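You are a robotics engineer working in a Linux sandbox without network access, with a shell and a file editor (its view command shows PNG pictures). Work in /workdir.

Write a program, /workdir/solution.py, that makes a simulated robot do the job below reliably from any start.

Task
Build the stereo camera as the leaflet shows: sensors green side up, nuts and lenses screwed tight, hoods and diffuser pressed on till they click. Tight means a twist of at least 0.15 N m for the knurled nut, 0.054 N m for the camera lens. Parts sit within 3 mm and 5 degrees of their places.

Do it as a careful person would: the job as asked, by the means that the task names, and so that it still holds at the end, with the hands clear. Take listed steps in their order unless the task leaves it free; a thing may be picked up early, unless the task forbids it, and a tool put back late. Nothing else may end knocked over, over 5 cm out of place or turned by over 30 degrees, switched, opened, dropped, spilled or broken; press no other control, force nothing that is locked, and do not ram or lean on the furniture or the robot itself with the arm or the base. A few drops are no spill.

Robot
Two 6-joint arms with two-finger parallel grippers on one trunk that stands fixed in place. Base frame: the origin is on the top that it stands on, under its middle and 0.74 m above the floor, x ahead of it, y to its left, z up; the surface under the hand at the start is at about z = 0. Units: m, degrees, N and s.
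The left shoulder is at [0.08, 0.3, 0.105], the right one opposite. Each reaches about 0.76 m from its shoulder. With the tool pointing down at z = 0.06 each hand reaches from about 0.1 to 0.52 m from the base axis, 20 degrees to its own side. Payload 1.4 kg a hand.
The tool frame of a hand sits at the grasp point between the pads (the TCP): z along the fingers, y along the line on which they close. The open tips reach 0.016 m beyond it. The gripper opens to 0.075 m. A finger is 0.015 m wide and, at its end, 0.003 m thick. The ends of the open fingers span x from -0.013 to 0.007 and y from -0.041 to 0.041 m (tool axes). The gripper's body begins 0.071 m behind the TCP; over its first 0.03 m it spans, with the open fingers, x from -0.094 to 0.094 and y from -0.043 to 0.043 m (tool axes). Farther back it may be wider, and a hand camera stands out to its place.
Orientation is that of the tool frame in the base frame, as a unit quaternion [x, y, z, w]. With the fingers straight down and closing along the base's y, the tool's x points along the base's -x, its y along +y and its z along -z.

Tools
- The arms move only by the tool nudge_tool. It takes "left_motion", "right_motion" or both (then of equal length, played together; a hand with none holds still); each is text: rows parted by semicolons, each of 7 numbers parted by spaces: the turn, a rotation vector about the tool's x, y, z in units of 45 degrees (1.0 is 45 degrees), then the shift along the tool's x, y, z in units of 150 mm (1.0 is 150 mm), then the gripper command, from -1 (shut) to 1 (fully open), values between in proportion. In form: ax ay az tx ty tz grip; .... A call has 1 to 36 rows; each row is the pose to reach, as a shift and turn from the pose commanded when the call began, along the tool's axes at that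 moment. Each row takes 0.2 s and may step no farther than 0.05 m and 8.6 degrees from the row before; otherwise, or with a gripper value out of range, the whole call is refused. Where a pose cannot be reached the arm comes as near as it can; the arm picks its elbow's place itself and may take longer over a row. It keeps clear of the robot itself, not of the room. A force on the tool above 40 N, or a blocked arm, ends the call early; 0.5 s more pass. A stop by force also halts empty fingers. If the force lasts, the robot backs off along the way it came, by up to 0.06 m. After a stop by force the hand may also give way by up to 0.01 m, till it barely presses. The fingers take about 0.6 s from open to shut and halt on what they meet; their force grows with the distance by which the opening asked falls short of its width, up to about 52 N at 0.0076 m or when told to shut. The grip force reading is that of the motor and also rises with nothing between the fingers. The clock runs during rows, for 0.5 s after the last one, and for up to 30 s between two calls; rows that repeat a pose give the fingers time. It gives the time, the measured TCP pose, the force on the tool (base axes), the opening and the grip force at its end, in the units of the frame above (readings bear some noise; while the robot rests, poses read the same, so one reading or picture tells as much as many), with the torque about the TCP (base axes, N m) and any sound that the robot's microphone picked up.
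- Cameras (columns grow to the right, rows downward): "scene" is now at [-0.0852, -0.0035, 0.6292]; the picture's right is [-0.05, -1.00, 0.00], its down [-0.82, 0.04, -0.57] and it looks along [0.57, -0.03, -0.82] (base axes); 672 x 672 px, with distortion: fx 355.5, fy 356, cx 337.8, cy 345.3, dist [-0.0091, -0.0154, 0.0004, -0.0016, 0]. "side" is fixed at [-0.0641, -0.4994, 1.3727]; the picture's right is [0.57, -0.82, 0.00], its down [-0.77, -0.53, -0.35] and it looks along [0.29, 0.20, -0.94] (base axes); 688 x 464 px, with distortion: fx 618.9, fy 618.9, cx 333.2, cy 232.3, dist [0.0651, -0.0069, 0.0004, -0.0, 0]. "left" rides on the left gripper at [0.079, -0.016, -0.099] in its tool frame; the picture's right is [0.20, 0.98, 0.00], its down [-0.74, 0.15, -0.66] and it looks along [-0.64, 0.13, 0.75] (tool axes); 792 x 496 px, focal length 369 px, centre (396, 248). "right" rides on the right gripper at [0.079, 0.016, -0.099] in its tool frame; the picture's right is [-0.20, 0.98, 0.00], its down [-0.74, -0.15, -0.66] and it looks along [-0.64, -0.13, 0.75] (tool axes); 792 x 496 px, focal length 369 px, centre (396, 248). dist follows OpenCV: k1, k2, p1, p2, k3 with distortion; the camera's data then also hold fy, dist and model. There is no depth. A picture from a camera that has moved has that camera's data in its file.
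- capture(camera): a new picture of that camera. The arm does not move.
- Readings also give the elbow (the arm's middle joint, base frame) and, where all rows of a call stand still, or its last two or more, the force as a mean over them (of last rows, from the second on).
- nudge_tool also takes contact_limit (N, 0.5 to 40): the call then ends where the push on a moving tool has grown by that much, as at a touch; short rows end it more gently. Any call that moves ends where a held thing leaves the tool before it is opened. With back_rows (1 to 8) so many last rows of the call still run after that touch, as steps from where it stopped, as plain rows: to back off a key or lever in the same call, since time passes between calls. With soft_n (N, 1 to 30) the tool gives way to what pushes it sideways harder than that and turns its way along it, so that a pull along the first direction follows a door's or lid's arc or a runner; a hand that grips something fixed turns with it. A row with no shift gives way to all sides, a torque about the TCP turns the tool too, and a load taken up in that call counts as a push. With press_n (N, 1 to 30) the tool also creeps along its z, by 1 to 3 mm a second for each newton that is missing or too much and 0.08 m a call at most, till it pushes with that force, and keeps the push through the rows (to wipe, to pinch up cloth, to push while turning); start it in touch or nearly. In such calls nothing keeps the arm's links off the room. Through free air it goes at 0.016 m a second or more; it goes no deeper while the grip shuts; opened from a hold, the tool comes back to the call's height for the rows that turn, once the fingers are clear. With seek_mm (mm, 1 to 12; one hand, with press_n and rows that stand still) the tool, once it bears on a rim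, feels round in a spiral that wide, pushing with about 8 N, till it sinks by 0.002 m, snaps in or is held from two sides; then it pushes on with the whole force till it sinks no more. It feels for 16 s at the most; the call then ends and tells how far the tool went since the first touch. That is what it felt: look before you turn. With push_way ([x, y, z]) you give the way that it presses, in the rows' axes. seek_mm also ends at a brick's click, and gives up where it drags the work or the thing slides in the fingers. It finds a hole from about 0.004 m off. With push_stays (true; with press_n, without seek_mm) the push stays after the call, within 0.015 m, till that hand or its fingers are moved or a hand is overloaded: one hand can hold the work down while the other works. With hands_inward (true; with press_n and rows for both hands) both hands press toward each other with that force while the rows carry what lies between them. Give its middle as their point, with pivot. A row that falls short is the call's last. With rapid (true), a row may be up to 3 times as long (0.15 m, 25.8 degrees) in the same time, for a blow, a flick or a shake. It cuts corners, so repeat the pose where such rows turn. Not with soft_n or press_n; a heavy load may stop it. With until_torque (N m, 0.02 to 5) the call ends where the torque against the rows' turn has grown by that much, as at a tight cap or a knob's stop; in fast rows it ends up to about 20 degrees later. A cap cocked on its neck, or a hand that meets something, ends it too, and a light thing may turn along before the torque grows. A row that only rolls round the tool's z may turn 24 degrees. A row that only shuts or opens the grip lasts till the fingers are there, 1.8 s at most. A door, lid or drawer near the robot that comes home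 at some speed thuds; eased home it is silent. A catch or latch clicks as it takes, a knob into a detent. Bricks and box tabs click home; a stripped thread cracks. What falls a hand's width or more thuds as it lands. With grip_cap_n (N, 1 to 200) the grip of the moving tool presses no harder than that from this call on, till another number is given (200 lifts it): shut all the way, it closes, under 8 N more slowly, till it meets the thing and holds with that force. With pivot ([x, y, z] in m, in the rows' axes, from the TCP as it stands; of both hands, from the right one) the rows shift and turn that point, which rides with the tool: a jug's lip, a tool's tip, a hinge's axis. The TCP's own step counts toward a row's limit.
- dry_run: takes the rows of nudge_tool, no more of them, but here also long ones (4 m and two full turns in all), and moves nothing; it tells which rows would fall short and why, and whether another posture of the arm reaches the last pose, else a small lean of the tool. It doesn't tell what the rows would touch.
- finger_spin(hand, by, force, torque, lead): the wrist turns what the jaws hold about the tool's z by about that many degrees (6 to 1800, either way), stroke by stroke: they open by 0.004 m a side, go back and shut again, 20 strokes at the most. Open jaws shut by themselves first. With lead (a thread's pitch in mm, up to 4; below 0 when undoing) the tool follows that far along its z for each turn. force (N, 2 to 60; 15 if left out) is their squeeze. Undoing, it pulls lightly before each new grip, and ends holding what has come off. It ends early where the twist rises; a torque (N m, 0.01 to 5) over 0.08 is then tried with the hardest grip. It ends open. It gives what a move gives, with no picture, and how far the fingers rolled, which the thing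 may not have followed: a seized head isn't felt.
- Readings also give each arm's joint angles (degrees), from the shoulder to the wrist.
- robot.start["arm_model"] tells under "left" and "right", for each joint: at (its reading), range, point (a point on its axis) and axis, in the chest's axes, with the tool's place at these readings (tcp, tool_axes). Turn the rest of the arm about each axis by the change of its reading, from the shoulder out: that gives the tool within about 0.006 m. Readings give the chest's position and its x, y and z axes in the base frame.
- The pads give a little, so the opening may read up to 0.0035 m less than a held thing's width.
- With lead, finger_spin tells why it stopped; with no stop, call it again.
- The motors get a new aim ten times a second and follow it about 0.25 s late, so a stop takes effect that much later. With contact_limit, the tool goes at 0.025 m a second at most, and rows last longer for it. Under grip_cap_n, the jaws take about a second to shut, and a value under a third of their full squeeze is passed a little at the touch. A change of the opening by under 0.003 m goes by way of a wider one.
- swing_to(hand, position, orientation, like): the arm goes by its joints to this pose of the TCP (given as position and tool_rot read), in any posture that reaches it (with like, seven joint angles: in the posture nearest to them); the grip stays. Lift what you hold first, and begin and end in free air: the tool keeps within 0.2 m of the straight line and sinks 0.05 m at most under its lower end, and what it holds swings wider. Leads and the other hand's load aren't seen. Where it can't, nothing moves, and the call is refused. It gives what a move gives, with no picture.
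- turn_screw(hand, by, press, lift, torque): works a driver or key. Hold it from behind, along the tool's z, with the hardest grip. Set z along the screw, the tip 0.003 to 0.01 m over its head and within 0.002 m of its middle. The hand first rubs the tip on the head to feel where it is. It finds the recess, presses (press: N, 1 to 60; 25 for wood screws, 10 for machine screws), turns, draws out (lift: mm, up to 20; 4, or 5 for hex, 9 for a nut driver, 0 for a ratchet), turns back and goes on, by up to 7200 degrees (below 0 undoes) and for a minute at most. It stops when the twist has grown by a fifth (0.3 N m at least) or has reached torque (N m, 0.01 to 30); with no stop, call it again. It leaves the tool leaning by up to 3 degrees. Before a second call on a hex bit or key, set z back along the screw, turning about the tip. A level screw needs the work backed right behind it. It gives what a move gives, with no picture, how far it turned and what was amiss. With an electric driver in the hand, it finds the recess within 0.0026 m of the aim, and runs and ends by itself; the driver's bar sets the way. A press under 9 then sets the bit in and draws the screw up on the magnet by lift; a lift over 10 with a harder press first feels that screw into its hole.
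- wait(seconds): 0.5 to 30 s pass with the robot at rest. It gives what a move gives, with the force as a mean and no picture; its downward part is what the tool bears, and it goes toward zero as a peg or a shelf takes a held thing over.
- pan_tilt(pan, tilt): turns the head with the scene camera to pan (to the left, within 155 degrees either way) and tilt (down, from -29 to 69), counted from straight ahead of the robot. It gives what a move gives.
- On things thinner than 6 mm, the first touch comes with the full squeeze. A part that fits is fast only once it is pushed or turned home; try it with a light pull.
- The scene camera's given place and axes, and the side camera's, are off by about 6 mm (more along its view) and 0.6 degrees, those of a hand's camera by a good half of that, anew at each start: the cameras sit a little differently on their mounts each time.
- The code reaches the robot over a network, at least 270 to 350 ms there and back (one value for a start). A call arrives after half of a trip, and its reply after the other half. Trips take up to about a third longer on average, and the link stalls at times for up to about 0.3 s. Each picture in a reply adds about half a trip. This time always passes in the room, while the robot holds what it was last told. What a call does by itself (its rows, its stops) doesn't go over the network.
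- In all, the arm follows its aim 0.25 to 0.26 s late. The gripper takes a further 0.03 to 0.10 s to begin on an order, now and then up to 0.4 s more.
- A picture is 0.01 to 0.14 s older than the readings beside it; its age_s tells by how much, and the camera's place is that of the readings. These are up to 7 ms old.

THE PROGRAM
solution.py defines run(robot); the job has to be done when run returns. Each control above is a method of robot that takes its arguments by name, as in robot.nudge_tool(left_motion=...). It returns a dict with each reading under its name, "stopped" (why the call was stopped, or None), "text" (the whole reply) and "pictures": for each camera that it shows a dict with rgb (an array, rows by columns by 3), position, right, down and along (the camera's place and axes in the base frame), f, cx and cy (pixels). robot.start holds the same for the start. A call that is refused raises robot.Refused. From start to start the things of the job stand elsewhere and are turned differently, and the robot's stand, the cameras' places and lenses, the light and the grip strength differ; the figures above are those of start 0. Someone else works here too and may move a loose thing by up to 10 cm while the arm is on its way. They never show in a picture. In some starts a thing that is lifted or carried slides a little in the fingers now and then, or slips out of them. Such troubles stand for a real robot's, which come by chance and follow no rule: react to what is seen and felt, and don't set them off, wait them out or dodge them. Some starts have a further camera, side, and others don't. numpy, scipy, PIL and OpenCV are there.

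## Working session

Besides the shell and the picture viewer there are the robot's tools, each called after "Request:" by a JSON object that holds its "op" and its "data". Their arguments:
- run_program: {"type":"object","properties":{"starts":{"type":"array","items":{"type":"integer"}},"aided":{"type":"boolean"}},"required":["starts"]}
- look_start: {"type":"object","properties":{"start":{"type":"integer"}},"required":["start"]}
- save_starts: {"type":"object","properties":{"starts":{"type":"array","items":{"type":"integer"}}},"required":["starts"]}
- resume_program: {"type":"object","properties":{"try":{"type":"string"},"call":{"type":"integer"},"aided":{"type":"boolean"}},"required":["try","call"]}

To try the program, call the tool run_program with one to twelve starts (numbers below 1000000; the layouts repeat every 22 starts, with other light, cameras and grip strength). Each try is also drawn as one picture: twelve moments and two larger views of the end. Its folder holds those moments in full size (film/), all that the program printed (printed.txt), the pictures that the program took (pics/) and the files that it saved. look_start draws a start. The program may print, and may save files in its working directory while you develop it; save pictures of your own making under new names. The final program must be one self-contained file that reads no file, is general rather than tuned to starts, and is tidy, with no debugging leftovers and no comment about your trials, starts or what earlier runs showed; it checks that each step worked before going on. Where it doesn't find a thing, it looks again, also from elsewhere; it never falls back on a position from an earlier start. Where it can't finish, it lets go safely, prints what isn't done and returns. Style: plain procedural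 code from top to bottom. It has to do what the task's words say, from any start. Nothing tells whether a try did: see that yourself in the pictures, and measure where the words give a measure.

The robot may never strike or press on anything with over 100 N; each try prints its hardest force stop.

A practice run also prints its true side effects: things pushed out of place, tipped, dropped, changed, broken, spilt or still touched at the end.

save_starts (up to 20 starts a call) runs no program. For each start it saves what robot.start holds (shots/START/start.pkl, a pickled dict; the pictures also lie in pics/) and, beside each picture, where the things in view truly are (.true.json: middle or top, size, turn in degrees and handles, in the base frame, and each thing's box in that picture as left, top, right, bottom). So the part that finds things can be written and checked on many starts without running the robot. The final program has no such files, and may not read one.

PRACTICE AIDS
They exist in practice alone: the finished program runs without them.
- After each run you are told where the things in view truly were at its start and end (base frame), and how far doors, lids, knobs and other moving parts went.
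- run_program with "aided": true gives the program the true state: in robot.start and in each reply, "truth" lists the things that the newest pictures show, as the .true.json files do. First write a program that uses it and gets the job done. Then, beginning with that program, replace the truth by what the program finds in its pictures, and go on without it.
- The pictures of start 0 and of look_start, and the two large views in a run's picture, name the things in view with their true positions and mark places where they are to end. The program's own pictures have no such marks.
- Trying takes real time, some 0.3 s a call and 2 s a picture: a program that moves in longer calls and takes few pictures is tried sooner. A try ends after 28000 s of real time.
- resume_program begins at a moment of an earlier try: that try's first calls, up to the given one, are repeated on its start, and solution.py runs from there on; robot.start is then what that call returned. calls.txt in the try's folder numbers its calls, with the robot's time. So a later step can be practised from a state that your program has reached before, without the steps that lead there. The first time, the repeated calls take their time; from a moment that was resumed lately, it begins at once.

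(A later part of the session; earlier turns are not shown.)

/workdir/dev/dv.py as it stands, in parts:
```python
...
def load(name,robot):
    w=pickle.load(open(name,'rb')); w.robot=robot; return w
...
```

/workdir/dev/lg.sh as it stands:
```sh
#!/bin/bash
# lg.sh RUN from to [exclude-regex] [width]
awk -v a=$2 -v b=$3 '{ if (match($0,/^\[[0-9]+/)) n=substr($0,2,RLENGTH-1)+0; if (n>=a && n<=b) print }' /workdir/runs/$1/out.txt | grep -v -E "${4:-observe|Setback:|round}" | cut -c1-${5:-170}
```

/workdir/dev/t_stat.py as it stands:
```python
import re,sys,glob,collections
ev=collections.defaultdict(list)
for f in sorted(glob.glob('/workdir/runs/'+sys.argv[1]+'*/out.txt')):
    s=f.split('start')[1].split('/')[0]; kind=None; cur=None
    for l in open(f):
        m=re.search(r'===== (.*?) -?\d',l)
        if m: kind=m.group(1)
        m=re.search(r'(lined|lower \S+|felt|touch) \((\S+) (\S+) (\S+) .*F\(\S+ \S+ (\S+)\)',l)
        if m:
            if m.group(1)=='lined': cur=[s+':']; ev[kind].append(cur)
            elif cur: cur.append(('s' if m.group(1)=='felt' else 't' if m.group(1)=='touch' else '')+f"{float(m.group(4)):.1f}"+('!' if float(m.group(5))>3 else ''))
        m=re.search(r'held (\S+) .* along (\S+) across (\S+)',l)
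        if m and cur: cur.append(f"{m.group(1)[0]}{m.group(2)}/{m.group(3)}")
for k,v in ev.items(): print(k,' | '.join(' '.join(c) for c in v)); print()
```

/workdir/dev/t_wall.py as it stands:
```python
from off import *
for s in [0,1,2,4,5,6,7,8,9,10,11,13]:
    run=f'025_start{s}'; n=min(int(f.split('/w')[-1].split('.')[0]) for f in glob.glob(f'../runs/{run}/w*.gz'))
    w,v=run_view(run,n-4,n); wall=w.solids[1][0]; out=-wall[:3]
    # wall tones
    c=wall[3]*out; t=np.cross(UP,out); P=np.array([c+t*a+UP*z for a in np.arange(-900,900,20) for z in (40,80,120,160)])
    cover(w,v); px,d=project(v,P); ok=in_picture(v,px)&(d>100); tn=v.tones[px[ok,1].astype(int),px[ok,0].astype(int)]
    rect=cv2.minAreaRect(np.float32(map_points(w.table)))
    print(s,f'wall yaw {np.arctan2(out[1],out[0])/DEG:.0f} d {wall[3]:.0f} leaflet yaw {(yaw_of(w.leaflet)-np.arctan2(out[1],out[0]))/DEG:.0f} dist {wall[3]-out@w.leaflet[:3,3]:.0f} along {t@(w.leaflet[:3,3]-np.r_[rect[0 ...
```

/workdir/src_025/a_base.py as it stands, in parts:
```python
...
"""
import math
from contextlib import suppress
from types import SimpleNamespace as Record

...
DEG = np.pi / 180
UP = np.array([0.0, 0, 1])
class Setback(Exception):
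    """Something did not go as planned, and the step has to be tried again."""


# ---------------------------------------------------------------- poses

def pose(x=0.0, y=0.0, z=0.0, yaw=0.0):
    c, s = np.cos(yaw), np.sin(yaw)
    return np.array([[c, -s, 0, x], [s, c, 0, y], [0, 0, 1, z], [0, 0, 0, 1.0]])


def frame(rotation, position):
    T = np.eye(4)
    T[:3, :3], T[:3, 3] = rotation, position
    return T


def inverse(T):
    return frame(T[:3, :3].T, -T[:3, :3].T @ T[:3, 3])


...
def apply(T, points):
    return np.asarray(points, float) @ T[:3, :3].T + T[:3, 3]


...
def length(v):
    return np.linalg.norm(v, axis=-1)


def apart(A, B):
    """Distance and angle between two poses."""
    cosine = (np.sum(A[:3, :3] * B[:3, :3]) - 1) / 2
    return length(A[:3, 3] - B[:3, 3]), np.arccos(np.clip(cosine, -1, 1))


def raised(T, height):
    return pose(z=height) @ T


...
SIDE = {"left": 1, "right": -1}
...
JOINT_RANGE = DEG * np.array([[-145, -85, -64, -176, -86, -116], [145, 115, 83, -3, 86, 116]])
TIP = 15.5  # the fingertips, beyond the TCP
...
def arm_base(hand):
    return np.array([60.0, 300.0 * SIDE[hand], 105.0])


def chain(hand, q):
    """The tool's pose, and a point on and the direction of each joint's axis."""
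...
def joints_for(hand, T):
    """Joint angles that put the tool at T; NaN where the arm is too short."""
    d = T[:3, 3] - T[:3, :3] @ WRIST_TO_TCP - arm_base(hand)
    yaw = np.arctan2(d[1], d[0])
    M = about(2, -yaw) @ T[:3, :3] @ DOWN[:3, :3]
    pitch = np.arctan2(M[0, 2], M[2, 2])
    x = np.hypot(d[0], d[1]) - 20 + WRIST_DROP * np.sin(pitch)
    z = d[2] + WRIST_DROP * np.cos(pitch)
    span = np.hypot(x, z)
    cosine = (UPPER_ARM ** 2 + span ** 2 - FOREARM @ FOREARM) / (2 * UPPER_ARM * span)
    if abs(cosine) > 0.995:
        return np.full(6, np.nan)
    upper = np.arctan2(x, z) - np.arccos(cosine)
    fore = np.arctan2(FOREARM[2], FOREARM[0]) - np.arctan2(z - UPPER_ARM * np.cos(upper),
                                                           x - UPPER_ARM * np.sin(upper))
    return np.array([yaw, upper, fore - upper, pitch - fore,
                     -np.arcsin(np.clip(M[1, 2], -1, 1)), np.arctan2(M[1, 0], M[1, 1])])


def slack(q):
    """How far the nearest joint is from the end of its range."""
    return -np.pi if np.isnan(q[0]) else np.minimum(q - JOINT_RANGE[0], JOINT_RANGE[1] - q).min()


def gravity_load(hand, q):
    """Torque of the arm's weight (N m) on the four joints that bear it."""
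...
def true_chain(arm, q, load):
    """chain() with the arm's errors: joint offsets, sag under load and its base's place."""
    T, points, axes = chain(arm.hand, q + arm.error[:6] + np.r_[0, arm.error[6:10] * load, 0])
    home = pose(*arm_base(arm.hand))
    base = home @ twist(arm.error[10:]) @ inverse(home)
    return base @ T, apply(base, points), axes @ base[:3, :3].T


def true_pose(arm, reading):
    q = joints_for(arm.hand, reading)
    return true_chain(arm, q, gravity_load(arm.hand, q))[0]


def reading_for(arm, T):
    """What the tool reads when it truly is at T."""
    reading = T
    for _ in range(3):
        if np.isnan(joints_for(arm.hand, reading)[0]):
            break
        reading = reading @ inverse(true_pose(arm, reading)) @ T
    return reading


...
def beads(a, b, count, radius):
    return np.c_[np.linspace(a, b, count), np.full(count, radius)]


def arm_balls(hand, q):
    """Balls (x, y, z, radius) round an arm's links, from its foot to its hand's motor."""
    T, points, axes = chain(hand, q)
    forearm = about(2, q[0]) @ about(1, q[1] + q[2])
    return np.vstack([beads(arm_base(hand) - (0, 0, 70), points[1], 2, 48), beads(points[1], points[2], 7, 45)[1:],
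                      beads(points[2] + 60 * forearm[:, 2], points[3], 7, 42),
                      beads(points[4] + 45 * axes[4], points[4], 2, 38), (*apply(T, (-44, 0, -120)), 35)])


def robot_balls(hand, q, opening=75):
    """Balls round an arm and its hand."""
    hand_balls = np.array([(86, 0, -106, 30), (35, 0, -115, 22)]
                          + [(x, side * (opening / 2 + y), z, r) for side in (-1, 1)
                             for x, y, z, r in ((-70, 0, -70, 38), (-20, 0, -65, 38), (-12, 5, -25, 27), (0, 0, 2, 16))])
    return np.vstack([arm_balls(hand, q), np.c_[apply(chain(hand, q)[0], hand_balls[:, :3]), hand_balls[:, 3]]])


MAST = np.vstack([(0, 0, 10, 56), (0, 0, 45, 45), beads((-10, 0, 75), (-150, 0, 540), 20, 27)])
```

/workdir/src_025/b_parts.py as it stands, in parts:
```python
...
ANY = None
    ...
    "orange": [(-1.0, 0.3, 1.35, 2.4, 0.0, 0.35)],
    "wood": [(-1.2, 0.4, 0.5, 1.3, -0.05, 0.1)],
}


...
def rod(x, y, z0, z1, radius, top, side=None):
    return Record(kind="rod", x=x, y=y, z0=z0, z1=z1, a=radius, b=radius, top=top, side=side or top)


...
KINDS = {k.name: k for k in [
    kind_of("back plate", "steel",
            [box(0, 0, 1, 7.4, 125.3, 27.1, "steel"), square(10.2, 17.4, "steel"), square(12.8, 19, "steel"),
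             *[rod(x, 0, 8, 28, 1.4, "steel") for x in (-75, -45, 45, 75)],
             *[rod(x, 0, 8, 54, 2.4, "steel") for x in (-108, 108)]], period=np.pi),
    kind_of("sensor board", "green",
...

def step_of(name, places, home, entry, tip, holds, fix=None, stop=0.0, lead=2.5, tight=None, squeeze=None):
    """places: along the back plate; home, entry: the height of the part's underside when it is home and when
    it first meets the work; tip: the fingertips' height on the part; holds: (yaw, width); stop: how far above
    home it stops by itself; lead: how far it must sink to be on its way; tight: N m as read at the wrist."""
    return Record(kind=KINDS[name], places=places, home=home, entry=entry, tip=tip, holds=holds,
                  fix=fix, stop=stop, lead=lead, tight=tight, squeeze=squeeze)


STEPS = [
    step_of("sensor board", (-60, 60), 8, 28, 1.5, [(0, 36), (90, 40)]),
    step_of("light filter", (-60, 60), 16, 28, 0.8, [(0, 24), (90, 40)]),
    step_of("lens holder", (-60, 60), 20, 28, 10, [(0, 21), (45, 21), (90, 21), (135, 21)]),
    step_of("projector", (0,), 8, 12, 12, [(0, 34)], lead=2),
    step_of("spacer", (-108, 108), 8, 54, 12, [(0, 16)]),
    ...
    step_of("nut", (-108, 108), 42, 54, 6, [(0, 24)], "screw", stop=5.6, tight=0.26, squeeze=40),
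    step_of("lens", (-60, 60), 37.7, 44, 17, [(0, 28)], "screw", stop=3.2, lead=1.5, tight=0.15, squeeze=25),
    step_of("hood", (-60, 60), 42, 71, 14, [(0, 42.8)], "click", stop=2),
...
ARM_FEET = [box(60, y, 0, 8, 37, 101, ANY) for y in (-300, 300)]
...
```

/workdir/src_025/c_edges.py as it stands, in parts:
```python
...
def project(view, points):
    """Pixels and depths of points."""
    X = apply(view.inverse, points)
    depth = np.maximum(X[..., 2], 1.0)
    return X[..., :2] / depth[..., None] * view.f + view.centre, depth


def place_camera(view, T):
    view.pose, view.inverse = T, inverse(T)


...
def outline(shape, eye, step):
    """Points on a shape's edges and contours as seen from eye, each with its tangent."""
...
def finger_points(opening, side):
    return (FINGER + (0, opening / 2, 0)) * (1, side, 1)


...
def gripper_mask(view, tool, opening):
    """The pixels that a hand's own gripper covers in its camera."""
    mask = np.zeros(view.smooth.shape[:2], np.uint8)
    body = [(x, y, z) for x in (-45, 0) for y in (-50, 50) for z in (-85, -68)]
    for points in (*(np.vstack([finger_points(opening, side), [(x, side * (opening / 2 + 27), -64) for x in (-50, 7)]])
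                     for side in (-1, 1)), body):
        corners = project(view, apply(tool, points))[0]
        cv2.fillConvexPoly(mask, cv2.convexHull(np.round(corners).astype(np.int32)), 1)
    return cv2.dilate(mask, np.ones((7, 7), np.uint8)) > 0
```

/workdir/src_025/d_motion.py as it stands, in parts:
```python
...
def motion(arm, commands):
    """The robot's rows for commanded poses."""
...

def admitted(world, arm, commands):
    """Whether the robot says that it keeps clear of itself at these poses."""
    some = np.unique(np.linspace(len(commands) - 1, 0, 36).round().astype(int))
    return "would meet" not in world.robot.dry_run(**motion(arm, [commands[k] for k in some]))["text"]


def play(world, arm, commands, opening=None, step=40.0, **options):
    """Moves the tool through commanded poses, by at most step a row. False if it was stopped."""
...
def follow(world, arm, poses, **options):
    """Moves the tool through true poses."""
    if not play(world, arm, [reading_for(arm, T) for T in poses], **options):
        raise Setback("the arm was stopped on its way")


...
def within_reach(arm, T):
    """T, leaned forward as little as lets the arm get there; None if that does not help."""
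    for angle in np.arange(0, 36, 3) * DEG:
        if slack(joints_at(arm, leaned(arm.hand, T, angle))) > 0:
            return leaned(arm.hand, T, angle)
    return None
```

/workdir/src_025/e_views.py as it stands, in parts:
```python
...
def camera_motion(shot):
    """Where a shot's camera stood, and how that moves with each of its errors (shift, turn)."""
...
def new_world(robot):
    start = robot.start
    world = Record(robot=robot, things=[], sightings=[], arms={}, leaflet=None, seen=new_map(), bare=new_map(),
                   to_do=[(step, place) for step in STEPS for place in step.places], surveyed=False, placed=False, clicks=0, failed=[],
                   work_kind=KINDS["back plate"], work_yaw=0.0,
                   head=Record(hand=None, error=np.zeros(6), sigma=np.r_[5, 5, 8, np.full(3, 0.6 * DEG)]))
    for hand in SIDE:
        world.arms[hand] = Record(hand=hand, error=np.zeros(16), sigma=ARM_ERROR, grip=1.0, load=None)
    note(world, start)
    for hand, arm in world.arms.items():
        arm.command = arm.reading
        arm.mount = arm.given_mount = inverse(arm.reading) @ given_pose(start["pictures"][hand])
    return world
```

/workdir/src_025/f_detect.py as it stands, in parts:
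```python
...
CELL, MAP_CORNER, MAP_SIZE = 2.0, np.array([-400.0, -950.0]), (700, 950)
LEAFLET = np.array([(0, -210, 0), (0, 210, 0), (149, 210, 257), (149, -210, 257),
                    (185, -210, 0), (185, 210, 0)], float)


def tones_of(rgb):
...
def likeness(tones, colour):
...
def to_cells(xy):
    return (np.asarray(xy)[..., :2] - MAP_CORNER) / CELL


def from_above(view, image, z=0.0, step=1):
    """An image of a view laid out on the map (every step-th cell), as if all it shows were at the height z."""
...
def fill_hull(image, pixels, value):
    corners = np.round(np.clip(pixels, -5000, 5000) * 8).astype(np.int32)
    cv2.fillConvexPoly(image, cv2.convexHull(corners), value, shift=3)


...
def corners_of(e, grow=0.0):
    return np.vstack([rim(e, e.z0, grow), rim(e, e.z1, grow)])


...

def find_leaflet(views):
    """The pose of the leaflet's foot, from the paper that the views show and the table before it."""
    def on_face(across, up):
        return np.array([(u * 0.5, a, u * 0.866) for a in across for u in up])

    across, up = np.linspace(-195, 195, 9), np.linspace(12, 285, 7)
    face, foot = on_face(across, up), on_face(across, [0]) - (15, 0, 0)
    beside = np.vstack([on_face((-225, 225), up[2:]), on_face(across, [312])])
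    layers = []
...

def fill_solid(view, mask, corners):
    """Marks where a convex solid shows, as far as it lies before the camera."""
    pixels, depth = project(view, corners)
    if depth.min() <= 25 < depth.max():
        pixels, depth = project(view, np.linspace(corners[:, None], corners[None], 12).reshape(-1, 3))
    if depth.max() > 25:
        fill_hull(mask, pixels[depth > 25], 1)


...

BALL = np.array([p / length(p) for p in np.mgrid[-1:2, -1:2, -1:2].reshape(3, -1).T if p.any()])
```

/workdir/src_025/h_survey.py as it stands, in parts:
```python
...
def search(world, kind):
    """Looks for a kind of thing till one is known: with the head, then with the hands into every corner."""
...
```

```bash
cd /workdir/dev; python t_stat.py 025 | cut -c1-1500; ./lg.sh 025_start7 132 160
```

```text
sensor board 0: 14.1 -2.4! T1.3/1.2 | 1: 14.8 0.9! T-0.5/0.2 | 10: 14.6 0.5! T-0.5/0.4 | 10: 14.1 0.5! T-1.1/0.5 | 11: 15.4 -0.3! T0.1/0.3 | 13: 14.8 0.0! T-0.8/0.4 | 13: 13.7 0.2! T-1.2/0.2 | 2: 14.2 0.3! T-0.0/0.4 | 2: 13.6 -0.3! T0.3/0.3 | 4: 20.0! s0.4 0.0! T0.6/0.5 | 4: 14.7 -0.2! T0.5/0.6 | 5: 14.3 0.3! T0.2/0.7 | 5: 12.4 0.3! T0.2/0.3 | 6: 20.3! s1.2 0.8! T-1.6/0.5 | 6: 12.7 -1.8 T1.1/0.2 | 7: 21.0! s3.1 1.8! | 7: 20.2! s2.5 1.1! | 7: 20.6! s2.8 1.2! T-1.3/0.5 | 7: 14.2 0.4! T-0.5/0.2 | 8: 14.0 0.4! T-0.7/0.5 | 8: 18.6! s-1.1 -1.2! | 8: 12.8 -0.2 | 8: 18.4! s-1.1 -1.3 | 8: 18.9! s-0.8 -0.9! | 8: 18.2 s-1.1 -1.3! | 9: 18.1! s18.6 | 9: 18.4! s19.4 | 9: 19.3! s19.7 | 9: 18.5! s19.2 | 9: 18.4! s-0.9 -1.6 T0.5/0.8

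light filter 10: 6.7 1.0! T-1.5/0.1 | 10: 7.1 -0.4! T-0.0/0.6 | 13: 6.7 -0.3! T-0.9/0.4 | 13: 8.6 -0.6 T0.3/0.3 | 2: 6.8 2.0! T-1.2/0.6 | 2: 12.5! s1.0 0.1! T-1.2/0.1 | 4: 6.8 0.0! T0.3/0.3 | 4: 8.3 -0.3 T-1.0/0.5 | 6: 8.2 1.1! T-0.5/0.6 | 7: 7.4 0.9! T-1.2/0.3 | 7: 7.6 1.1! T-1.7/0.4

lens holder 10: 3.1 -1.2! T1.5/0.6 | 10: 2.8 -0.0! T-0.0/0.4 | 13: 2.9 0.1! T-0.7/0.1 | 13: 9.6! s1.6 1.0! T-1.5/0.9 | 2: 2.7 -0.9! T1.0/0.3 | 2: 4.3 -0.7! T1.3/0.4 | 4: 3.9 -1.4 T1.8/0.4 | 4: 8.5! s0.6 0.2 T0.8/0.7 | 7: 3.3 -0.1! T0.5/0.4 | 7: 9.0! s9.9 | 7: 1.2 0.7! T-0.3/0.3

projector 10: -0.1 -0.3! T0.5/1.2 | 13: 0.9! 0.7! T-0.4/0.7 | 2: 0.2 -0.0! T0.3/1.3 | 4: 1.4 1.3! T0.4/0.8 | 7: 0.5! 0.2! T-0.9/0.3

spacer 10: 40.8 -0.7! T0.1/0.6 | 10: 38.5 -0.8 T-0.6/0.3 | 13: 47.9! s31.3 2.1! T-2.0/0.9 | 13: 39.5 28.4! s0.6 T-0.8/0.7 | 2: 44.3! s44.6 | 2: 41.4 -1.4! T1.1/0.6 | 2: 42.6 0.1 T-0.3/0.4 | 4: 44.2! s44.6 | 4: 44.6! s44.7 | 4: 44.9! s45.1 | 4: 41.7 26.4! s-1.6 F0.9/2.3 | 4: 41.6 -0.5! | 4: 40.8 -0.4! | 4: 39.1 -2.2! T1.1/0.7 | 4: 38.1 -1.3 T0.1/1.1 | 7: 39.9 0.1! T-0.2/0.4 | 7: 39.1 -0.7! T-0.6/0.4

front plate 10: 7.9 -0.2! T-0.9/0.7 | 13: 9.3 0.2! T-1.4/0.4 | 2: 9.5 -0.6! T-1.7/0.5 | 4: 8.8 4.9! s0.8 T-2.6/0.5 | 7: 10.1 3.5! s4.3 | 7: 9.0 -0.4! T-0.4/0.4

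nut 10: 5.8 5.5! T0.7/0.8 | 10: 12.0! s12.4 | 10: 6.0 5.9! T-0.5/0.9 | 13: 11.6! s11.9 | 13: 6.9 4.4! T0.6/0.5 | 13: 12.1! s4.6 5.2 T-0.1/1.3 | 2: 7.1 4.9! T0.3/1.5 | 2: 5.7 5.2! T0.9/1.4 | 4: 7.5 5.6! F-0.7/2.6 | 7: 7.2 5.3! T0.8/0.2 | 7: 11.8! s12.2 | 7: 6.9 5.0! T0.0/0.7

lens 10: 4.8! 4.6! F-5.1/3.5 | 10: 4.9! s5.5 | 10: 3.1 2.9! T0.0/0.3 | 10: 2.3! 2.1! T0.5/0.3 | 13: 5.9! s6.3 | 13: 5.6! s6.0 | 13: 3.4! 3.2! T-2.4/0.6 | 13: 6.6! s6.9 | 13: 6.6! s6.9 | 13: 6.6! s6.6 | 13: 6.5! s6.8 | 13: 6.5! s6.6 | 13: 6.0! s6.3 | 13: 6.2! s6.8 | 13: 6.4! s6.8 | 13: 6.6! s6.8 | 13: 6.3! s6.7 | 13: 6.0! s6.4 | 13: 6.0! s6.7 | 13: 6.5! s6.8 | 13: 6.0! s6.7 | 13: 6.3! s6.6 | 13: 6.6! s7.0 | 13: 6.6! s7.0 | 13: 5.8! s6.0 | 13: 6.0! s6.4 | 13: 6.6! s6.9 | 13: 6.1! s6.4 | 13: 5.6! s6.2 | 13: 6.4! s6.4 | 13: 6.3! s6.9 | 2: 5.5! s6.1 | 2: 2.7 2.5! T0.3/0.6 | 2: 2.4 2.4! T0.1/0.9 | 7: 5.3! s5.8 | 7: 2.8 2.6! T-0.4/0.8 | 7: 3.1 2.9! T-0.2/0.7

hood 10: 22.6 0.7 0.8 | 10: 22.5 -0.2 -0.0 | 2: 25.0 -0.1 -0.3 | 7: 23.7 0.3 0.5 | 7: 22.1 0.4 0.5

diffuser 10: 2.7 -0.5! -0.1 | 7: 9.0! s9.7 | 7: 3.3 0.2 0.2

[132 303s]   seen z 0.97 su 0.96
[132 303s] ===== sensor board 60 cpu67 20:31 190MB
[132 303s]  plan right pitch 0 q6 16 w36 cost 0.4 True (162.9 -18.0 17.0) trust 0.75
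[135 307s]  plan right pitch 0 q6 16 w36 cost 0.2 True (163.3 -18.0 17.0) trust 0.75
[144 321s]  picked open 35.5 su 0.91 (-0.5 0.0 -0.6 0.1 -0.2 -0.2)
[148 326s]   load (-0.0 0.0 -0.1 0.1 -0.7 0.0) su 0.96
[148 326s]   work (0.2 -0.5 0.0 0.3 -0.2 0.1) su 0.89
[150 329s]   load (-0.0 0.0 0.0 0.1 -0.1 -0.1) su 0.93
[150 329s]   work (0.9 0.5 0.5 -0.0 0.1 0.2) su 0.95
[151 331s]   lined (0.1 0.5 23.3 0.2 -0.1 -0.3) F(0.3 -0.1 -0.9) cmd (0.3 0.0 -0.8)
[152 334s]   lower 13.0 (0.4 0.3 14.2 0.1 -0.1 -0.3) F(0.8 -0.3 0.3)
[153 336s]   lower -6.0 (0.6 0.0 0.4 0.0 -0.0 -0.3) F(0.9 0.3 5.5)
[154 336s]   load (0.1 0.0 -0.1 0.2 -0.4 0.3) su 0.91
[154 336s]   held True (-0.1 -0.0 0.5) along -0.5 across 0.2
[157 340s]   seen z 1.01 su 0.97
[157 340s] ===== light filter -60 cpu68 20:32 190MB
[157 340s]  plan right pitch 0 q6 57 w24 cost 1.7 True (410.0 11.6 30.3) trust 0.72
[160 344s]  plan right pitch 0 q6 58 w24 cost 1.4 True (410.3 11.7 30.3) trust 0.82
```

```bash
cd /workdir/runs; grep -h "dry" 0*/out.txt | cut -d']' -f2- | sed 's/[0-9]\+/N/g' | sort | uniq -c | sort -rn | head -12; grep -h -i "dry\|would meet\|posture" 0*/printed.txt 0*/out.txt | grep -v "^\[" | cut -c1-600 | sort -u | head -8; cat ../dev/t_body.py; grep -h "!!" 025*/out.txt | cut -d']' -f2- | sed 's/[0-9.]\+/N/g' | cut -c1-150 | sort | uniq -c | sort -rn | head
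```

```text
     24     dry  no clear posture reaches the last pose from here; it does with the tool turned by [-N.N, -N.N, N.N] degrees about the base axes)
     21     dry  no clear posture reaches the last pose from here; it does with the tool turned by [-N.N, N.N, -N.N] degrees about the base axes)
     20     dry s; no clear posture reaches the last pose from here; it does with the tool turned by [N.N, N.N, N.N] degrees about the base axes)
     14     dry : joint N at its end (N is at the shoulder); short by N.N m and N.N degrees; another posture of the arm reaches the last pose)
      9     dry oint N, N at its end (N is at the shoulder); short by N.N m and N.N degrees; another posture of the arm reaches the last pose)
      5     dry N: joint N at its end (N is at the shoulder); short by N.N m and N.N degrees; another posture of the arm reaches the last pose)
      4     dry  no clear posture reaches the last pose from here; it does with the tool turned by [N.N, -N.N, -N.N] degrees about the base axes)
      1     dry joint N, N at its end (N is at the shoulder); short by N.N m and N.N degrees; another posture of the arm reaches the last pose)
{'stopped': None, 'text': "left hand would fall short: row 24, 25, 26, 27, 28, 29, 30, 31, 32, 33, 34, 35, 36 (row 24: the arm would meet the robot's body; short by 0.022 m and 4.0 degrees; another posture of the arm reaches the last pose)", 'left hand would fall short': "row 24, 25, 26, 27, 28, 29, 30, 31, 32, 33, 34, 35, 36 (row 24: the arm would meet the robot's body; short by 0.022 m and 4.0 degrees; another posture of the arm reaches the last pose)"}
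{'stopped': None, 'text': "left hand would fall short: row 25, 26, 27, 28, 29, 30, 31, 32, 33, 34, 35, 36 (row 25: the arm would meet the robot's body; short by 0.015 m and 3.0 degrees; another posture of the arm reaches the last pose)", 'left hand would fall short': "row 25, 26, 27, 28, 29, 30, 31, 32, 33, 34, 35, 36 (row 25: the arm would meet the robot's body; short by 0.015 m and 3.0 degrees; another posture of the arm reaches the last pose)"}
{'stopped': None, 'text': "left hand would fall short: row 25, 26, 27, 28, 29, 30, 31, 32, 33, 34, 35, 36 (row 25: the arm would meet the robot's body; short by 0.029 m and 4.0 degrees; another posture of the arm reaches the last pose)", 'left hand would fall short': "row 25, 26, 27, 28, 29, 30, 31, 32, 33, 34, 35, 36 (row 25: the arm would meet the robot's body; short by 0.029 m and 4.0 degrees; another posture of the arm reaches the last pose)"}
{'stopped': None, 'text': "left hand would fall short: row 27, 28, 29, 30, 31, 32, 33, 34, 35, 36 (row 27: the arm would meet the robot's body; short by 0.012 m and 3.0 degrees; another posture of the arm reaches the last pose)", 'left hand would fall short': "row 27, 28, 29, 30, 31, 32, 33, 34, 35, 36 (row 27: the arm would meet the robot's body; short by 0.012 m and 3.0 degrees; another posture of the arm reaches the last pose)"}
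{'stopped': None, 'text': "left hand would fall short: row 27, 28, 29, 30, 31, 32, 33, 34, 35, 36 (row 27: the arm would meet the robot's body; short by 0.014 m and 2.0 degrees; another posture of the arm reaches the last pose)", 'left hand would fall short': "row 27, 28, 29, 30, 31, 32, 33, 34, 35, 36 (row 27: the arm would meet the robot's body; short by 0.014 m and 2.0 degrees; another posture of the arm reaches the last pose)"}
{'stopped': None, 'text': "left hand would fall short: row 27, 28, 29, 30, 31, 32, 33, 34, 35, 36 (row 27: the arm would meet the robot's body; short by 0.029 m and 4.0 degrees; another posture of the arm reaches the last pose)", 'left hand would fall short': "row 27, 28, 29, 30, 31, 32, 33, 34, 35, 36 (row 27: the arm would meet the robot's body; short by 0.029 m and 4.0 degrees; another posture of the arm reaches the last pose)"}
from off import *
import re
out=pickle.load(open('../runs/021_start13/probe.pkl','rb')); w=start_world(13); a=w.arms['left']; pts=hand_points(a,75)
rows=[]; why={}
for qs,t in out:
    m=re.search(r'\(row (\d+): ([^;]*); short by ([\d.]+) m and ([\d.]+)',t)
    k=m.group(2) if m else 'none'; why[k]=why.get(k,0)+1
    if not m or 'body' not in k: continue
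    i=int(m.group(1))-1; q=qs[i].copy(); 
    T=chain('left',q)[0]; r=length(T[:2,3]-arm_base('left')[:2])
    if i>6: q[0]+=min(4.2*DEG,float(m.group(3))*1000/r)
    T=chain('left',q)[0]; H=apply(T,pts); L=arm_balls('left',q)
    B=np.vstack([np.c_[H,np.zeros(len(H))],L[4:]])
    d=length(B[:,None,:3]-MAST[:,:3])-B[:,3:]-MAST[:,3]; j,m_=np.unravel_index(d.argmin(),d.shape)
    own=(length(H[:,None]-L[:6,:3])-L[:6,3]).min()
    rows.append((i,d.min(),own,m_,j-len(H),*B[j,:3],*(pts[j] if j<len(H) else (0,0,0)),r,q[0]/DEG))
print(why); R=np.array(rows); np.set_printoptions(precision=0)
print(np.percentile(R[R[:,0]>6][:,1],[0,10,25,50,75,90,100])); print(R[R[:,0]<=6])
S=R[R[:,0]>6]; print(S[np.argsort(-S[:,1])][::6])
    102     !! nudge_tool None {'hardest press of base, trunk or arm so far': 'N N'}
     37     !! pan_tilt None {'hardest press of base, trunk or arm so far': 'N N'}
      8     !! nudge_tool stopped in row N (right hand): the torque grew by the amount asked; the commanded pose is now the measured on {}
      8     !! nudge_tool stopped in row N (left hand): the torque grew by the amount asked; the commanded pose is now the measured one {}
      7     !! nudge_tool None {'heard': 'snap'}
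      6     !! nudge_tool stopped in row N (right hand): the torque grew by the amount asked; the commanded pose is now the measured one {}
      5     !! swing_to None {'hardest press of base, trunk or arm so far': 'N N'}
      5     !! nudge_tool None {'left hand out of reach, approached as far as the arm can': 'row N (row N: the arm would meet the other arm; short by N m and 
      5     !! nudge_tool None {'left hand out of reach, approached as far as the arm can': "row N (row N: the arm would meet the robot's body; short by N m a
      4     !! nudge_tool stopped in row N (left hand): the held thing left the tool; the commanded pose is now the measured one {}
```

```bash
cd /workdir/dev; python t_wall.py 2>&1 | cut -c1-150; python - <<'E'
import json,glob,numpy as np
names={}
for f in glob.glob('/workdir/shots/*/pics/*.true.json'):
    for t in json.load(open(f))['things']: names.setdefault(t['name'],set()).add(tuple(t['size']))
print({k:list(v)[:2] for k,v in names.items()})
E
```

```text
0 wall yaw 46 d 640 leaflet yaw -1 dist 220 along 39 table 850x1306 [-0.93 -0.83 -0.8   0.43  0.44  0.46 -0.05 -0.04 -0.03]
1 wall yaw -0 d 787 leaflet yaw 1 dist 245 along -88 table 1300x850 [-0.89 -0.82 -0.77  0.41  0.44  0.47 -0.05 -0.04 -0.02]
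2 wall yaw 1 d 791 leaflet yaw 5 dist 237 along 108 table 853x1302 [-0.88 -0.81 -0.78  0.39  0.42  0.46 -0.05 -0.04 -0.03]
4 wall yaw 45 d 641 leaflet yaw 1 dist 236 along -79 table 849x1308 [-0.91 -0.87 -0.84  0.43  0.44  0.45 -0.06 -0.04 -0.03]
5 wall yaw 46 d 644 leaflet yaw -1 dist 238 along -59 table 853x1309 [-0.86 -0.8  -0.78  0.43  0.44  0.44 -0.05 -0.04 -0.03]
6 wall yaw 45 d 635 leaflet yaw 1 dist 234 along -69 table 846x1302 [-0.93 -0.85 -0.24  0.41  0.44  1.29 -0.05 -0.03  0.29]
7 wall yaw 0 d 790 leaflet yaw -1 dist 248 along -55 table 850x1302 [-0.88 -0.83 -0.77  0.44  0.47  0.5  -0.05 -0.03 -0.02]
8 wall yaw 90 d 488 leaflet yaw -1 dist 228 along -34 table 850x1273 [-1.03 -0.88 -0.81  0.41  0.43  0.44 -0.04 -0.03 -0.03]
9 wall yaw 90 d 436 leaflet yaw -14 dist 222 along -129 table 844x1216 [-1.27 -0.82 -0.4   0.47  0.52  1.58 -0.04 -0.02  0.38]
10 wall yaw -0 d 788 leaflet yaw -4 dist 237 along -35 table 1301x851 [-0.85 -0.8  -0.77  0.43  0.46  0.48 -0.05 -0.04 -0.03]
11 wall yaw 1 d 791 leaflet yaw 1 dist 232 along 81 table 854x1306 [-0.84 -0.75 -0.7   0.42  0.45  0.49 -0.06 -0.04 -0.02]
13 wall yaw -0 d 793 leaflet yaw 1 dist 224 along 35 table 1309x856 [-0.86 -0.76 -0.71  0.43  0.45  0.48 -0.06 -0.04 -0.03]
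{'camera back plate': [(0.252, 0.056, 0.054)], 'sensor board': [(0.04, 0.036, 0.008)], 'light filter': [(0.04, 0.024, 0.004)], 'lens holder': [(0.04, 0.021, 0.024)], 'brass spacer': [(0.016, 0.016, 0.029)], 'blue projector': [(0.034, 0.034, 0.046)], 'orange front plate': [(0.252, 0.056, 0.009)], 'knurled nut': [(0.024, 0.024, 0.015)], 'camera lens': [(0.028, 0.028, 0.033)], 'lens hood': [(0.043, 0.043, 0.036)]}
```

```bash
cd /workdir && python - <<'E'
import re
def sub(path, old, new, count=1):
    s=open(path).read(); assert old in s,(path,old); open(path,'w').write(s.replace(old,new,count))
a='src/a_base.py'
sub(a,'"""Joint angles that put the tool at T; NaN where the arm is too short."""','"""Joint angles that put the tool at T; where the arm is too short, the elbow\'s is out of its range."""')
sub(a,'''    if abs(cosine) > 0.995:
        return np.full(6, np.nan)
    upper = np.arctan2(x, z) - np.arccos(cosine)
''','''    upper = np.arctan2(x, z) - np.arccos(min(cosine, 1))
''')
sub(a,"return -np.pi if np.isnan(q[0]) else np.minimum(q - JOINT_RANGE[0], JOINT_RANGE[1] - q).min()","return np.minimum(q - JOINT_RANGE[0], JOINT_RANGE[1] - q).min()")
sub(a,"        if np.isnan(joints_for(arm.hand, reading)[0]):","        if joints_for(arm.hand, reading)[2] < -75 * DEG:")
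sub(a,'''    return np.vstack([beads(arm_base(hand) - (0, 0, 70), points[1], 2, 48), beads(points[1], points[2], 7, 45)[1:],
                      beads(points[2] + 60 * forearm[:, 2], points[3], 7, 42),
                      beads(points[4] + 45 * axes[4], points[4], 2, 38), (*apply(T, (-44, 0, -120)), 35)])
''','''    return np.vstack([beads(arm_base(hand) - (0, 0, 70), points[1], 2, 48), beads(points[1], points[2], 7, 45)[1:],
                      beads(points[2] + 60 * forearm[:, 2], points[3], 7, 42),
                      beads(points[4] + 45 * axes[4], points[4], 2, 38), (*apply(T, (-44, 0, -120)), 35)])
''')
sub(a,'''    hand_balls = np.array([(86, 0, -106, 30), (35, 0, -115, 22)]
                          + [(x, side * (opening / 2 + y), z, r) for side in (-1, 1)
                             for x, y, z, r in ((-70, 0, -70, 38), (-20, 0, -65, 38), (-12, 5, -25, 27), (0, 0, 2, 16))])
    return np.vstack([arm_balls(hand, q), np.c_[apply(chain(hand, q)[0], hand_balls[:, :3]), hand_balls[:, 3]]])
''','''    finger = (-70, 0, -70, 38), (-20, 0, -65, 38), (-12, 5, -25, 27), (0, 0, 2, 16)
    balls = np.array([(86, 0, -106, 30), (35, 0, -115, 22)]
                     + [(x, side * (opening / 2 + y), z, r) for side in (-1, 1) for x, y, z, r in finger])
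    return np.vstack([arm_balls(hand, q), np.c_[apply(chain(hand, q)[0], balls[:, :3]), balls[:, 3]]])
''')
b='src/b_parts.py'
sub(b,'''    "wood": [(-1.2, 0.4, 0.5, 1.3, -0.05, 0.1)],
''','''    "wood": [(-1.2, 0.4, 0.5, 1.3, -0.05, 0.1)],
    "wall": [(-1.1, -0.65, 0.36, 0.52, -0.07, -0.01)],
''')
sub(b,'''def step_of(name, places, home, entry, tip, holds, fix=None, stop=0.0, lead=2.5, tight=None, squeeze=None):
    """places: along the back plate; home, entry: the height of the part's underside when it is home and when
    it first meets the work; tip: the fingertips' height on the part; holds: (yaw, width); stop: how far above
    home it stops by itself; lead: how far it must sink to be on its way; tight: N m as read at the wrist."""
    return Record(kind=KINDS[name], places=places, home=home, entry=entry, tip=tip, holds=holds,
                  fix=fix, stop=stop, lead=lead, tight=tight, squeeze=squeeze)
''','''def step_of(name, places, home, entry, tip, holds, fix=None, stop=0.0, tight=None, squeeze=None):
    """A step of the leaflet.

    places: along the back plate; home, entry: the height of the part's underside when it is home and when
    it first meets the work; tip: the fingertips' height on the part; holds: (yaw, width); stop: how far above
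    home it stops by itself; tight: N m as read at the wrist; squeeze: N while it is turned.
    """
    return Record(kind=KINDS[name], places=places, home=home, lift=entry - home, tip=tip, holds=holds,
                  fix=fix, stop=stop, tight=tight, squeeze=squeeze)
''')
sub(b,", lead=2)",")"); sub(b," lead=1.5,","")
c='src/c_edges.py'
sub(c,'''    body = [(x, y, z) for x in (-45, 0) for y in (-50, 50) for z in (-85, -68)]
    for points in (*(np.vstack([finger_points(opening, side), [(x, side * (opening / 2 + 27), -64) for x in (-50, 7)]])
                     for side in (-1, 1)), body):
''','''    body = [(x, y, z) for x in (-45, 15) for y in (-50, 50) for z in (-85, -68)]
    fingers = [np.vstack([finger_points(opening, side), [(x, side * (opening / 2 + 27), -64) for x in (-50, 7)]])
               for side in (-1, 1)]
    for points in (body, *fingers):
''')
e='src/e_views.py'
sub(e,'''    world = Record(robot=robot, things=[], sightings=[], arms={}, leaflet=None, seen=new_map(), bare=new_map(),
                   to_do=[(step, place) for step in STEPS for place in step.places], surveyed=False, placed=False, clicks=0, failed=[],
                   work_kind=KINDS["back plate"], work_yaw=0.0,
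                   head=Record(hand=None, error=np.zeros(6), sigma=np.r_[5, 5, 8, np.full(3, 0.6 * DEG)]))
''','''    world = Record(robot=robot, arms={}, things=[], sightings=[], surveyed=False,
                   head=Record(hand=None, error=np.zeros(6), sigma=np.r_[5, 5, 8, np.full(3, 0.6 * DEG)]),
                   leaflet=None, heights=new_map(TALL), outlooks=[], work_kind=KINDS["back plate"], work_yaw=0.0,
                   to_do=[(step, place) for step in STEPS for place in step.places],
                   placed=False, lost=None, clicks=0, failed=[])
''')
f='src/f_detect.py'
s=open(f).read()
i=s.index('def find_leaflet'); j=s.index('def fill_solid')
s=s[:i]+'''def sample(view, image, points):
    """An image of a view at the pixels of points (rows x columns x 3); zero outside it."""
    pixels, depth = project(view, points)
    return cv2.remap(image, np.float32(pixels), None, cv2.INTER_LINEAR) * (depth > 50)


def find_wall(views, corners):
    """Of the table's sides, the one that has the wall over it: the pose of its middle, x into the wall."""
    layers = [(2 * likeness(view.tones, "wall") - 0.5) * ~view.covered for view in views]
    sides = []
    for a, b, c in zip(corners, np.roll(corners, 1, axis=0), np.roll(corners, 2, axis=0)):
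        strip = np.array([np.linspace((*a, z), (*b, z), 40) for z in (40, 80, 120, 160)])
        score = sum(sample(view, layer, strip).sum() for view, layer in zip(views, layers))
        sides.append((score, pose(*(a + b) / 2, 0, np.arctan2(*(b - c)[::-1]))))
    return max(sides, key=lambda side: side[0])[1]


def find_leaflet(views, wall):
    """The pose of the leaflet's foot. It stands before the wall, with paper on its face and table before it."""
    def on_face(across, up):
        return np.array([(u * 0.5, a, u * 0.866) for a in across for u in up])

    across, up = np.linspace(-195, 195, 9), np.linspace(12, 285, 7)
    face, foot = on_face(across, up), on_face(across, [0]) - (15, 0, 0)
    beside = np.vstack([on_face((-225, 225), up[2:]), on_face(across, [312])])
    layers = []
    for view in views:
        paper = cv2.morphologyEx(likeness(view.tones, "paper"), cv2.MORPH_CLOSE, np.ones((9, 9)))
        table = likeness(view.tones, "table")
        layers.append([cv2.GaussianBlur(layer * ~view.covered, (0, 0), 2)
                       for layer in (2 * paper - 1 - table, 4 * table - 2 - 2 * paper, 0.45 - 1.5 * paper)])

    def best_of(xs, ys, yaws):
        best, places = (-np.inf,), np.array([(x, y, 0) for x in xs for y in ys], np.float32)
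        for yaw in yaws:
            score = sum(sample(view, image, apply(wall, places[:, None] + apply(pose(yaw=yaw), points))).sum(1)
                        for view, images in zip(views, layers) for image, points in zip(images, (face, foot, beside)))
            best = max(best, (score.max(), *places[score.argmax(), :2], yaw))
        return best[1:]

    x, y, yaw = best_of(np.arange(-300, -180, 12), np.arange(-400, 400, 16), np.arange(-16, 17, 4) * DEG)
    steps = np.arange(-4, 5) * 3
    x, y, yaw = best_of(x + steps, y + steps, yaw + steps * 0.25 * DEG)
    return wall @ pose(x, y, 0, yaw)


'''+s[j:]
s=s.replace('''

BALL = np.array([p / length(p) for p in np.mgrid[-1:2, -1:2, -1:2].reshape(3, -1).T if p.any()])
''','''''').replace('''                    (185, -210, 0), (185, 210, 0)], float)
''','''                    (185, -210, 0), (185, 210, 0)], float)
BALL = np.array([p / length(p) for p in np.mgrid[-1:2, -1:2, -1:2].reshape(3, -1).T if p.any()])
''')
open(f,'w').write(s.rstrip('\n')+'\n')
E
cat > src/g_space.py <<'E'


# ---------------------------------------------------------------- room to move

CRUISE = 60.0  # an empty hand keeps this far from the table
CARRY = 20.0  # a part is carried this low, where nothing is in its way
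LEVELS = (130, 100, 80, 60, 45, 30, 20, 10, 0)
TALL = 160.0  # the height assumed where no picture tells
OUTWARD = (40, 20, 0, -20, 60, 80)  # bearings for a parked arm, in degrees


def finger_cloud():
    """Points on the +y finger and its carriage, counted from its pad."""
    points = []
    for z in (TIP, 12.8, 6, 0, -6, -12.6, -20, -28, -35, -50, -71):
        back = np.interp(-z, (-TIP, -12.8, 35, 50), (0, -6.6, -49, -94))
        thickness = np.interp(-z, (-TIP, 12.6, 50), (2.7, 7.5, 27))
        points += [(x, y, z) for x in np.linspace(back, 6.4, 3 + int(-back / 11)) for y in (0, thickness)]
    return np.array(points)


FINGER_CLOUD = finger_cloud()
HAND_BODY = np.mgrid[-94:6:4j, -43:43:3j, -95:-71:2j].reshape(3, -1).T
HAND_CAMERA = np.mgrid[-12:12:3j, -12:12:3j, -22:0:2j].reshape(3, -1).T


def hand_points(arm, opening, load=None):
    """Points on a hand and on what it holds, in the tool's frame."""
    points = [(FINGER_CLOUD + (0, opening / 2, 0)) * (1, side, 1) for side in (-1, 1)]
    points += [HAND_BODY, apply(arm.mount, HAND_CAMERA)]
    if load:
        points.append(apply(load.pose, outline(load.kind.shape, np.array([1e3, 0, 1e3]), 14)[:, :3]))
    return np.vstack(points)


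def new_map(value=0.0):
    return np.full(MAP_SIZE[::-1], value, np.float32)


def map_at(image, points):
    column, row = np.clip(np.round(to_cells(points)).astype(int), 0, np.array(MAP_SIZE) - 1).T
    return image[row, column]


def map_points(mask, step=1):
    return np.argwhere(mask[::step, ::step])[:, ::-1] * step * CELL + MAP_CORNER


def widened(image, margin):
    return cv2.dilate(image, cv2.getStructuringElement(cv2.MORPH_ELLIPSE, (2 * int(margin / CELL) + 1,) * 2))


def without_slivers(image, width):
    return cv2.morphologyEx(np.float32(image), cv2.MORPH_OPEN, np.ones((int(width / CELL) | 1,) * 2))


def carve(world, view):
    """Lowers the map of heights to the lines along which a view shows bare table."""
    outlook = Record(shot=view.shot, f=view.f, centre=view.centre,
                     bare=cv2.erode(np.uint8(likeness(view.tones, "table") * ~view.covered > 0.5), np.ones((2, 2))))
    outlooks = [outlook]
    if not world.surveyed:
        world.outlooks.append(outlook)
        outlooks, world.heights = world.outlooks, new_map(TALL)
    for outlook in outlooks:
        place_camera(outlook, camera_motion(outlook.shot)[0])
        for z in LEVELS:
            if z < outlook.pose[2, 3] - 40:
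                np.minimum(world.heights, z, out=world.heights, where=from_above(outlook, outlook.bare, z) > 0.5)


def map_room(world, views):
    """Finds the table top, and the planes that bound the wall and the leaflet before it."""
    patches = np.uint8(without_slivers(world.heights == 0, 30))
    _, labels, stats, _ = cv2.connectedComponentsWithStats(patches)
    largest = labels == 1 + stats[1:, cv2.CC_STAT_AREA].argmax()
    corners = cv2.boxPoints(cv2.minAreaRect(np.float32(map_points(largest))))
    world.table = new_map()
    fill_hull(world.table, to_cells(corners), 1)
    wall = find_wall(views, corners)
    world.leaflet = find_leaflet(views, wall)
    faces = [(-0.866, 0, 0.5, 0), (0.99, 0, 0.139, -183), (0, 1, 0, -210), (0, -1, 0, -210), (0, 0, 1, -257)]
    world.solids = [faces @ inverse(world.leaflet), [(-1, 0, 0, 10)] @ inverse(wall)]


def heights_of(placed):
    """A map of the heights of shapes, each given with its pose."""
    heights = new_map()
    solids = [apply(T, corners_of(e)) for shape, T in placed for e in shape if e.z1 > e.z0]
    for corners in sorted(solids, key=lambda corners: corners[:, 2].max()):
        fill_hull(heights, to_cells(corners), corners[:, 2].max())
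    return heights


def obstacles(world, without=None, idle=False):
    """What is in the way: height maps with a tight and a wide margin, and a map of unknown things.

    With idle, each arm reckons with the other one as parked.
    """
    feet = [(ARM_FEET + [rod(0, 0, 0, 20, 60, ANY)], pose())]
    things = [(thing.kind.shape, thing.spot.pose) for thing in world.things]
    explained = heights_of(feet + things + [([rod(60, y, 0, 1, 62, ANY) for y in (-300, 300)], pose())])
    fill_hull(explained, to_cells(apply(world.leaflet, LEAFLET)), 1)
    unknown = without_slivers(world.heights * world.table * (widened(explained, 6) == 0), 6)
    known = heights_of(feet + [placed for placed, thing in zip(things, world.things) if thing is not without])
    postures = [arm.rest if idle else joints_for(arm.hand, arm.reading) for arm in world.arms.values()]
    others = [np.vstack([MAST, robot_balls(hand, q)]) for hand, q in zip(world.arms, postures)]
    return Record(tight=widened(np.maximum(known, without_slivers(unknown * (unknown > 45), 14)), 2),
                  wide=widened(np.maximum(known, unknown), 14), clutter=unknown > 0,
                  solids=world.solids, others=dict(zip(world.arms, others[::-1])), failed=world.failed)


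def lack_of_height(space, arm, balls):
    """How far balls (x, y, z, radius) must rise to travel safely."""
    floor = CARRY if arm.load else CRUISE
    return (np.maximum(map_at(space.wide, balls) + 12, floor) - balls[:, 2] + balls[:, 3]).max()


def hand_balls(arm, q, points):
    return np.c_[apply(true_chain(arm, q, gravity_load(arm.hand, q))[0], points), np.zeros(len(points))]


def intrusion(space, arm, q, points, tight=False):
    """How deep the arm at these readings, with these points on its hand, reaches into anything."""
    hand, links = hand_balls(arm, q, points), arm_balls(arm.hand, q)
    balls = np.vstack([hand, links[4:]])
    if tight:
        depths = [(map_at(space.tight, balls) - 0.5 - balls[:, 2] + balls[:, 3]).max()]
    else:
        depths = [lack_of_height(space, arm, balls)]
    depths += [((5 if tight else 18) + balls[:, 3] - (balls[:, :3] @ faces[:, :3].T + faces[:, 3]).max(1)).max()
               for faces in space.solids]
    for some, others, margin in ((balls[::-3], space.others[arm.hand], 0), (hand[::3], links[:8], -6)):
        gaps = length(some[:, None, :3] - others[:, :3]) - some[:, 3:] - others[:, 3]
        depths.append(margin + (0 if tight else 12) - gaps.min())
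    return max(depths)


def ladder(space, arm, T, points, way=UP):
    """Poses from T out along a way, leaned where the arm is short, till the hand is above everything."""
    poses = []
    for distance in np.arange(0, 200, 5):
        U = within_reach(arm, pose(*distance * way) @ T)
        if U is None:
            break
        poses.append(U)
        if lack_of_height(space, arm, np.c_[apply(U, points), np.zeros(len(points))]) <= 0:
            break
    return poses


def rise(world, space, arm, way=UP):
    """Lifts the hand till it is above everything."""
    poses = ladder(space, arm, true_pose(arm, arm.command), hand_points(arm, arm.opening, arm.load), way)
    if len(poses) > 1:
        follow(world, arm, poses[:0:-2][::-1])


def by_joints(hand, stations, step):
    """Joint angles from station to station, by which the tool moves about step at a time."""
    out = [stations[0]]
    for a, b in zip(stations, stations[1:]):
        fine = [chain(hand, q)[0] for q in np.linspace(a, b, 9)]
        distance, turned = np.max([apart(A, B) for A, B in zip(fine, fine[1:])], axis=0) * 8
        out += list(np.linspace(a, b, 2 + int(max(distance / step, turned / (7 * DEG))))[1:])
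    return out


def low_routes(space, arm, start, goal, points):
    """Ways on which a held part keeps close over what lies under it, the lowest and shortest first."""
    middle, choices = chain(arm.hand, (start + goal) / 2)[0], []
    aside = min(70, 0.3 * apart(chain(arm.hand, start)[0], chain(arm.hand, goal)[0])[0])
    for x, y in np.mgrid[-2:3, -2:3].reshape(2, -1).T * aside if aside > 20 else [(0, 0)]:
        via = joints_for(arm.hand, pose(x, y) @ middle)
        if slack(via) > 0:
            way = by_joints(arm.hand, [start, via, goal], 18)
            lacks = np.array([lack_of_height(space, arm, hand_balls(arm, q, points)) for q in way])
            apart_by = np.abs(np.subtract.outer(*[range(len(way))] * 2))
            lacks = (lacks - 15 * np.maximum(apart_by - 1, 0)).max(1)
            poses = [raised(chain(arm.hand, q)[0], lack + 1) for q, lack in zip(way, lacks)]
            choices.append((sum(T[2, 3] for T in poses), poses))
    for _, poses in sorted(choices, key=lambda choice: choice[0])[:8]:
        yield [joints_for(arm.hand, T) for T in poses] + [goal]


def high_routes(hand, start, goal):
    """Ways between two sets of joint angles, the shortest detours first."""
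    def drawn_in(q, share, roll):
        return np.r_[q[:5] + share * np.r_[0, DEG * np.array([-20, 20, -8, 0]) - q[1:5]], roll]

    detours = [[]] + [[q - (0, lift * DEG, 0, 0, 0, 0) for q in (start, goal)] for lift in (3, 7, 14)]
    detours += [[drawn_in(start, share, first), drawn_in(goal, share, second)]
                for share in (0.3, 0.6, 1.0) for first, second in ((start[5], goal[5]), (0, 0))]
    random = np.random.default_rng(0)
    detours += [[drawn_in(q, random.uniform(0, 1), random.uniform(-1.6, 1.6)) + random.normal(0, 12 * DEG, 6)
                 for q in (start, goal)] for _ in range(40)]
    for stations in detours:
        yield by_joints(hand, [start, *stations, goal], 34)


def routes(space, arm, goal, points):
    """Free ways to the goal's joint angles. Next to its ends, a way may be as narrow as they are."""
    start, narrow = joints_for(arm.hand, arm.command), []
    ends = np.maximum([intrusion(space, arm, q, points) for q in (start, goal)], 0)
    for ways in (low_routes(space, arm, start, goal, points) if arm.load else [], high_routes(arm.hand, start, goal)):
        for way in ways:
            if min(slack(q) for q in way) < min(0, slack(start)):
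                continue
            places = np.array([chain(arm.hand, q)[0][:3, 3] for q in way])
            allowed = 2 + (ends * (length(places[:, None] - places[[0, -1]]) < 80)).max(1)
            depths = np.array([intrusion(space, arm, q, points) for q in way])
            if (depths <= allowed).all():
                yield way
            elif (depths <= allowed + 10).all():
                narrow.append((np.maximum(depths - allowed, 0).sum(), way))
    yield from (way for _, way in sorted(narrow, key=lambda choice: choice[0])[:4])


def travel(world, space, arm, goal, opening=None, then=()):
    """Takes the hand up and over to the goal's joint angles, if the robot also admits the poses to follow then."""
    rise(world, space, arm)
    after = [reading_for(arm, T) for T in then]
    for way in routes(space, arm, goal, hand_points(arm, max(arm.opening, opening or 0), arm.load)):
        commands = [chain(arm.hand, q)[0] for q in way]
        admitted = admits(world, arm, commands + after)
        if admitted == len(commands + after):
            if not play(world, arm, commands, opening):
                raise Setback("the arm was stopped on its way")
            return
        if admitted >= len(commands) - 1:
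            break
    raise NoWay("no free way was found")


def park(world, arm, bearings=OUTWARD, lean=-18):
    """Raises an arm out of the way, turned outward as far as there is room."""
    space, points = obstacles(world), hand_points(arm, 75)
    postures = [DEG * np.array([SIDE[arm.hand] * bearing, lean, -44 - 0.45 * lean, -8, 0, 0]) for bearing in bearings]
    arm.rest = min(postures, key=lambda q: max(0, intrusion(space, arm, q, points)))
    if np.abs(joints_for(arm.hand, arm.command) - arm.rest).max() > 3 * DEG:
        travel(world, space, arm, arm.rest)
E
python - <<'E'
def sub(path, old, new, count=1):
    s=open(path).read(); assert old in s,(path,old); open(path,'w').write(s.replace(old,new,count))
sub('/workdir/src/a_base.py','''and the step has to be tried again."""
''','''and the step has to be tried again."""


class NoWay(Setback):
    """The arm cannot get where it was meant to go."""
''')
sub('/workdir/src/d_motion.py','''def admitted(world, arm, commands):
    """Whether the robot says that it keeps clear of itself at these poses."""
    some = np.unique(np.linspace(len(commands) - 1, 0, 36).round().astype(int))
    return "would meet" not in world.robot.dry_run(**motion(arm, [commands[k] for k in some]))["text"]
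''','''def admits(world, arm, commands):
    """How many of these poses the robot says that it can pass without meeting itself."""
    some = np.unique(np.linspace(len(commands) - 1, 0, 36).round().astype(int))
    text = world.robot.dry_run(**motion(arm, [commands[k] for k in some]))["text"]
    meeting = re.search(r"row (\\d+): the arm would meet", text)
    return some[int(meeting[1]) - 1] if meeting else len(commands)
''')
sub('/workdir/src/a_base.py','import math\n','import math\nimport re\n')
E
```

```text
(no output)
```

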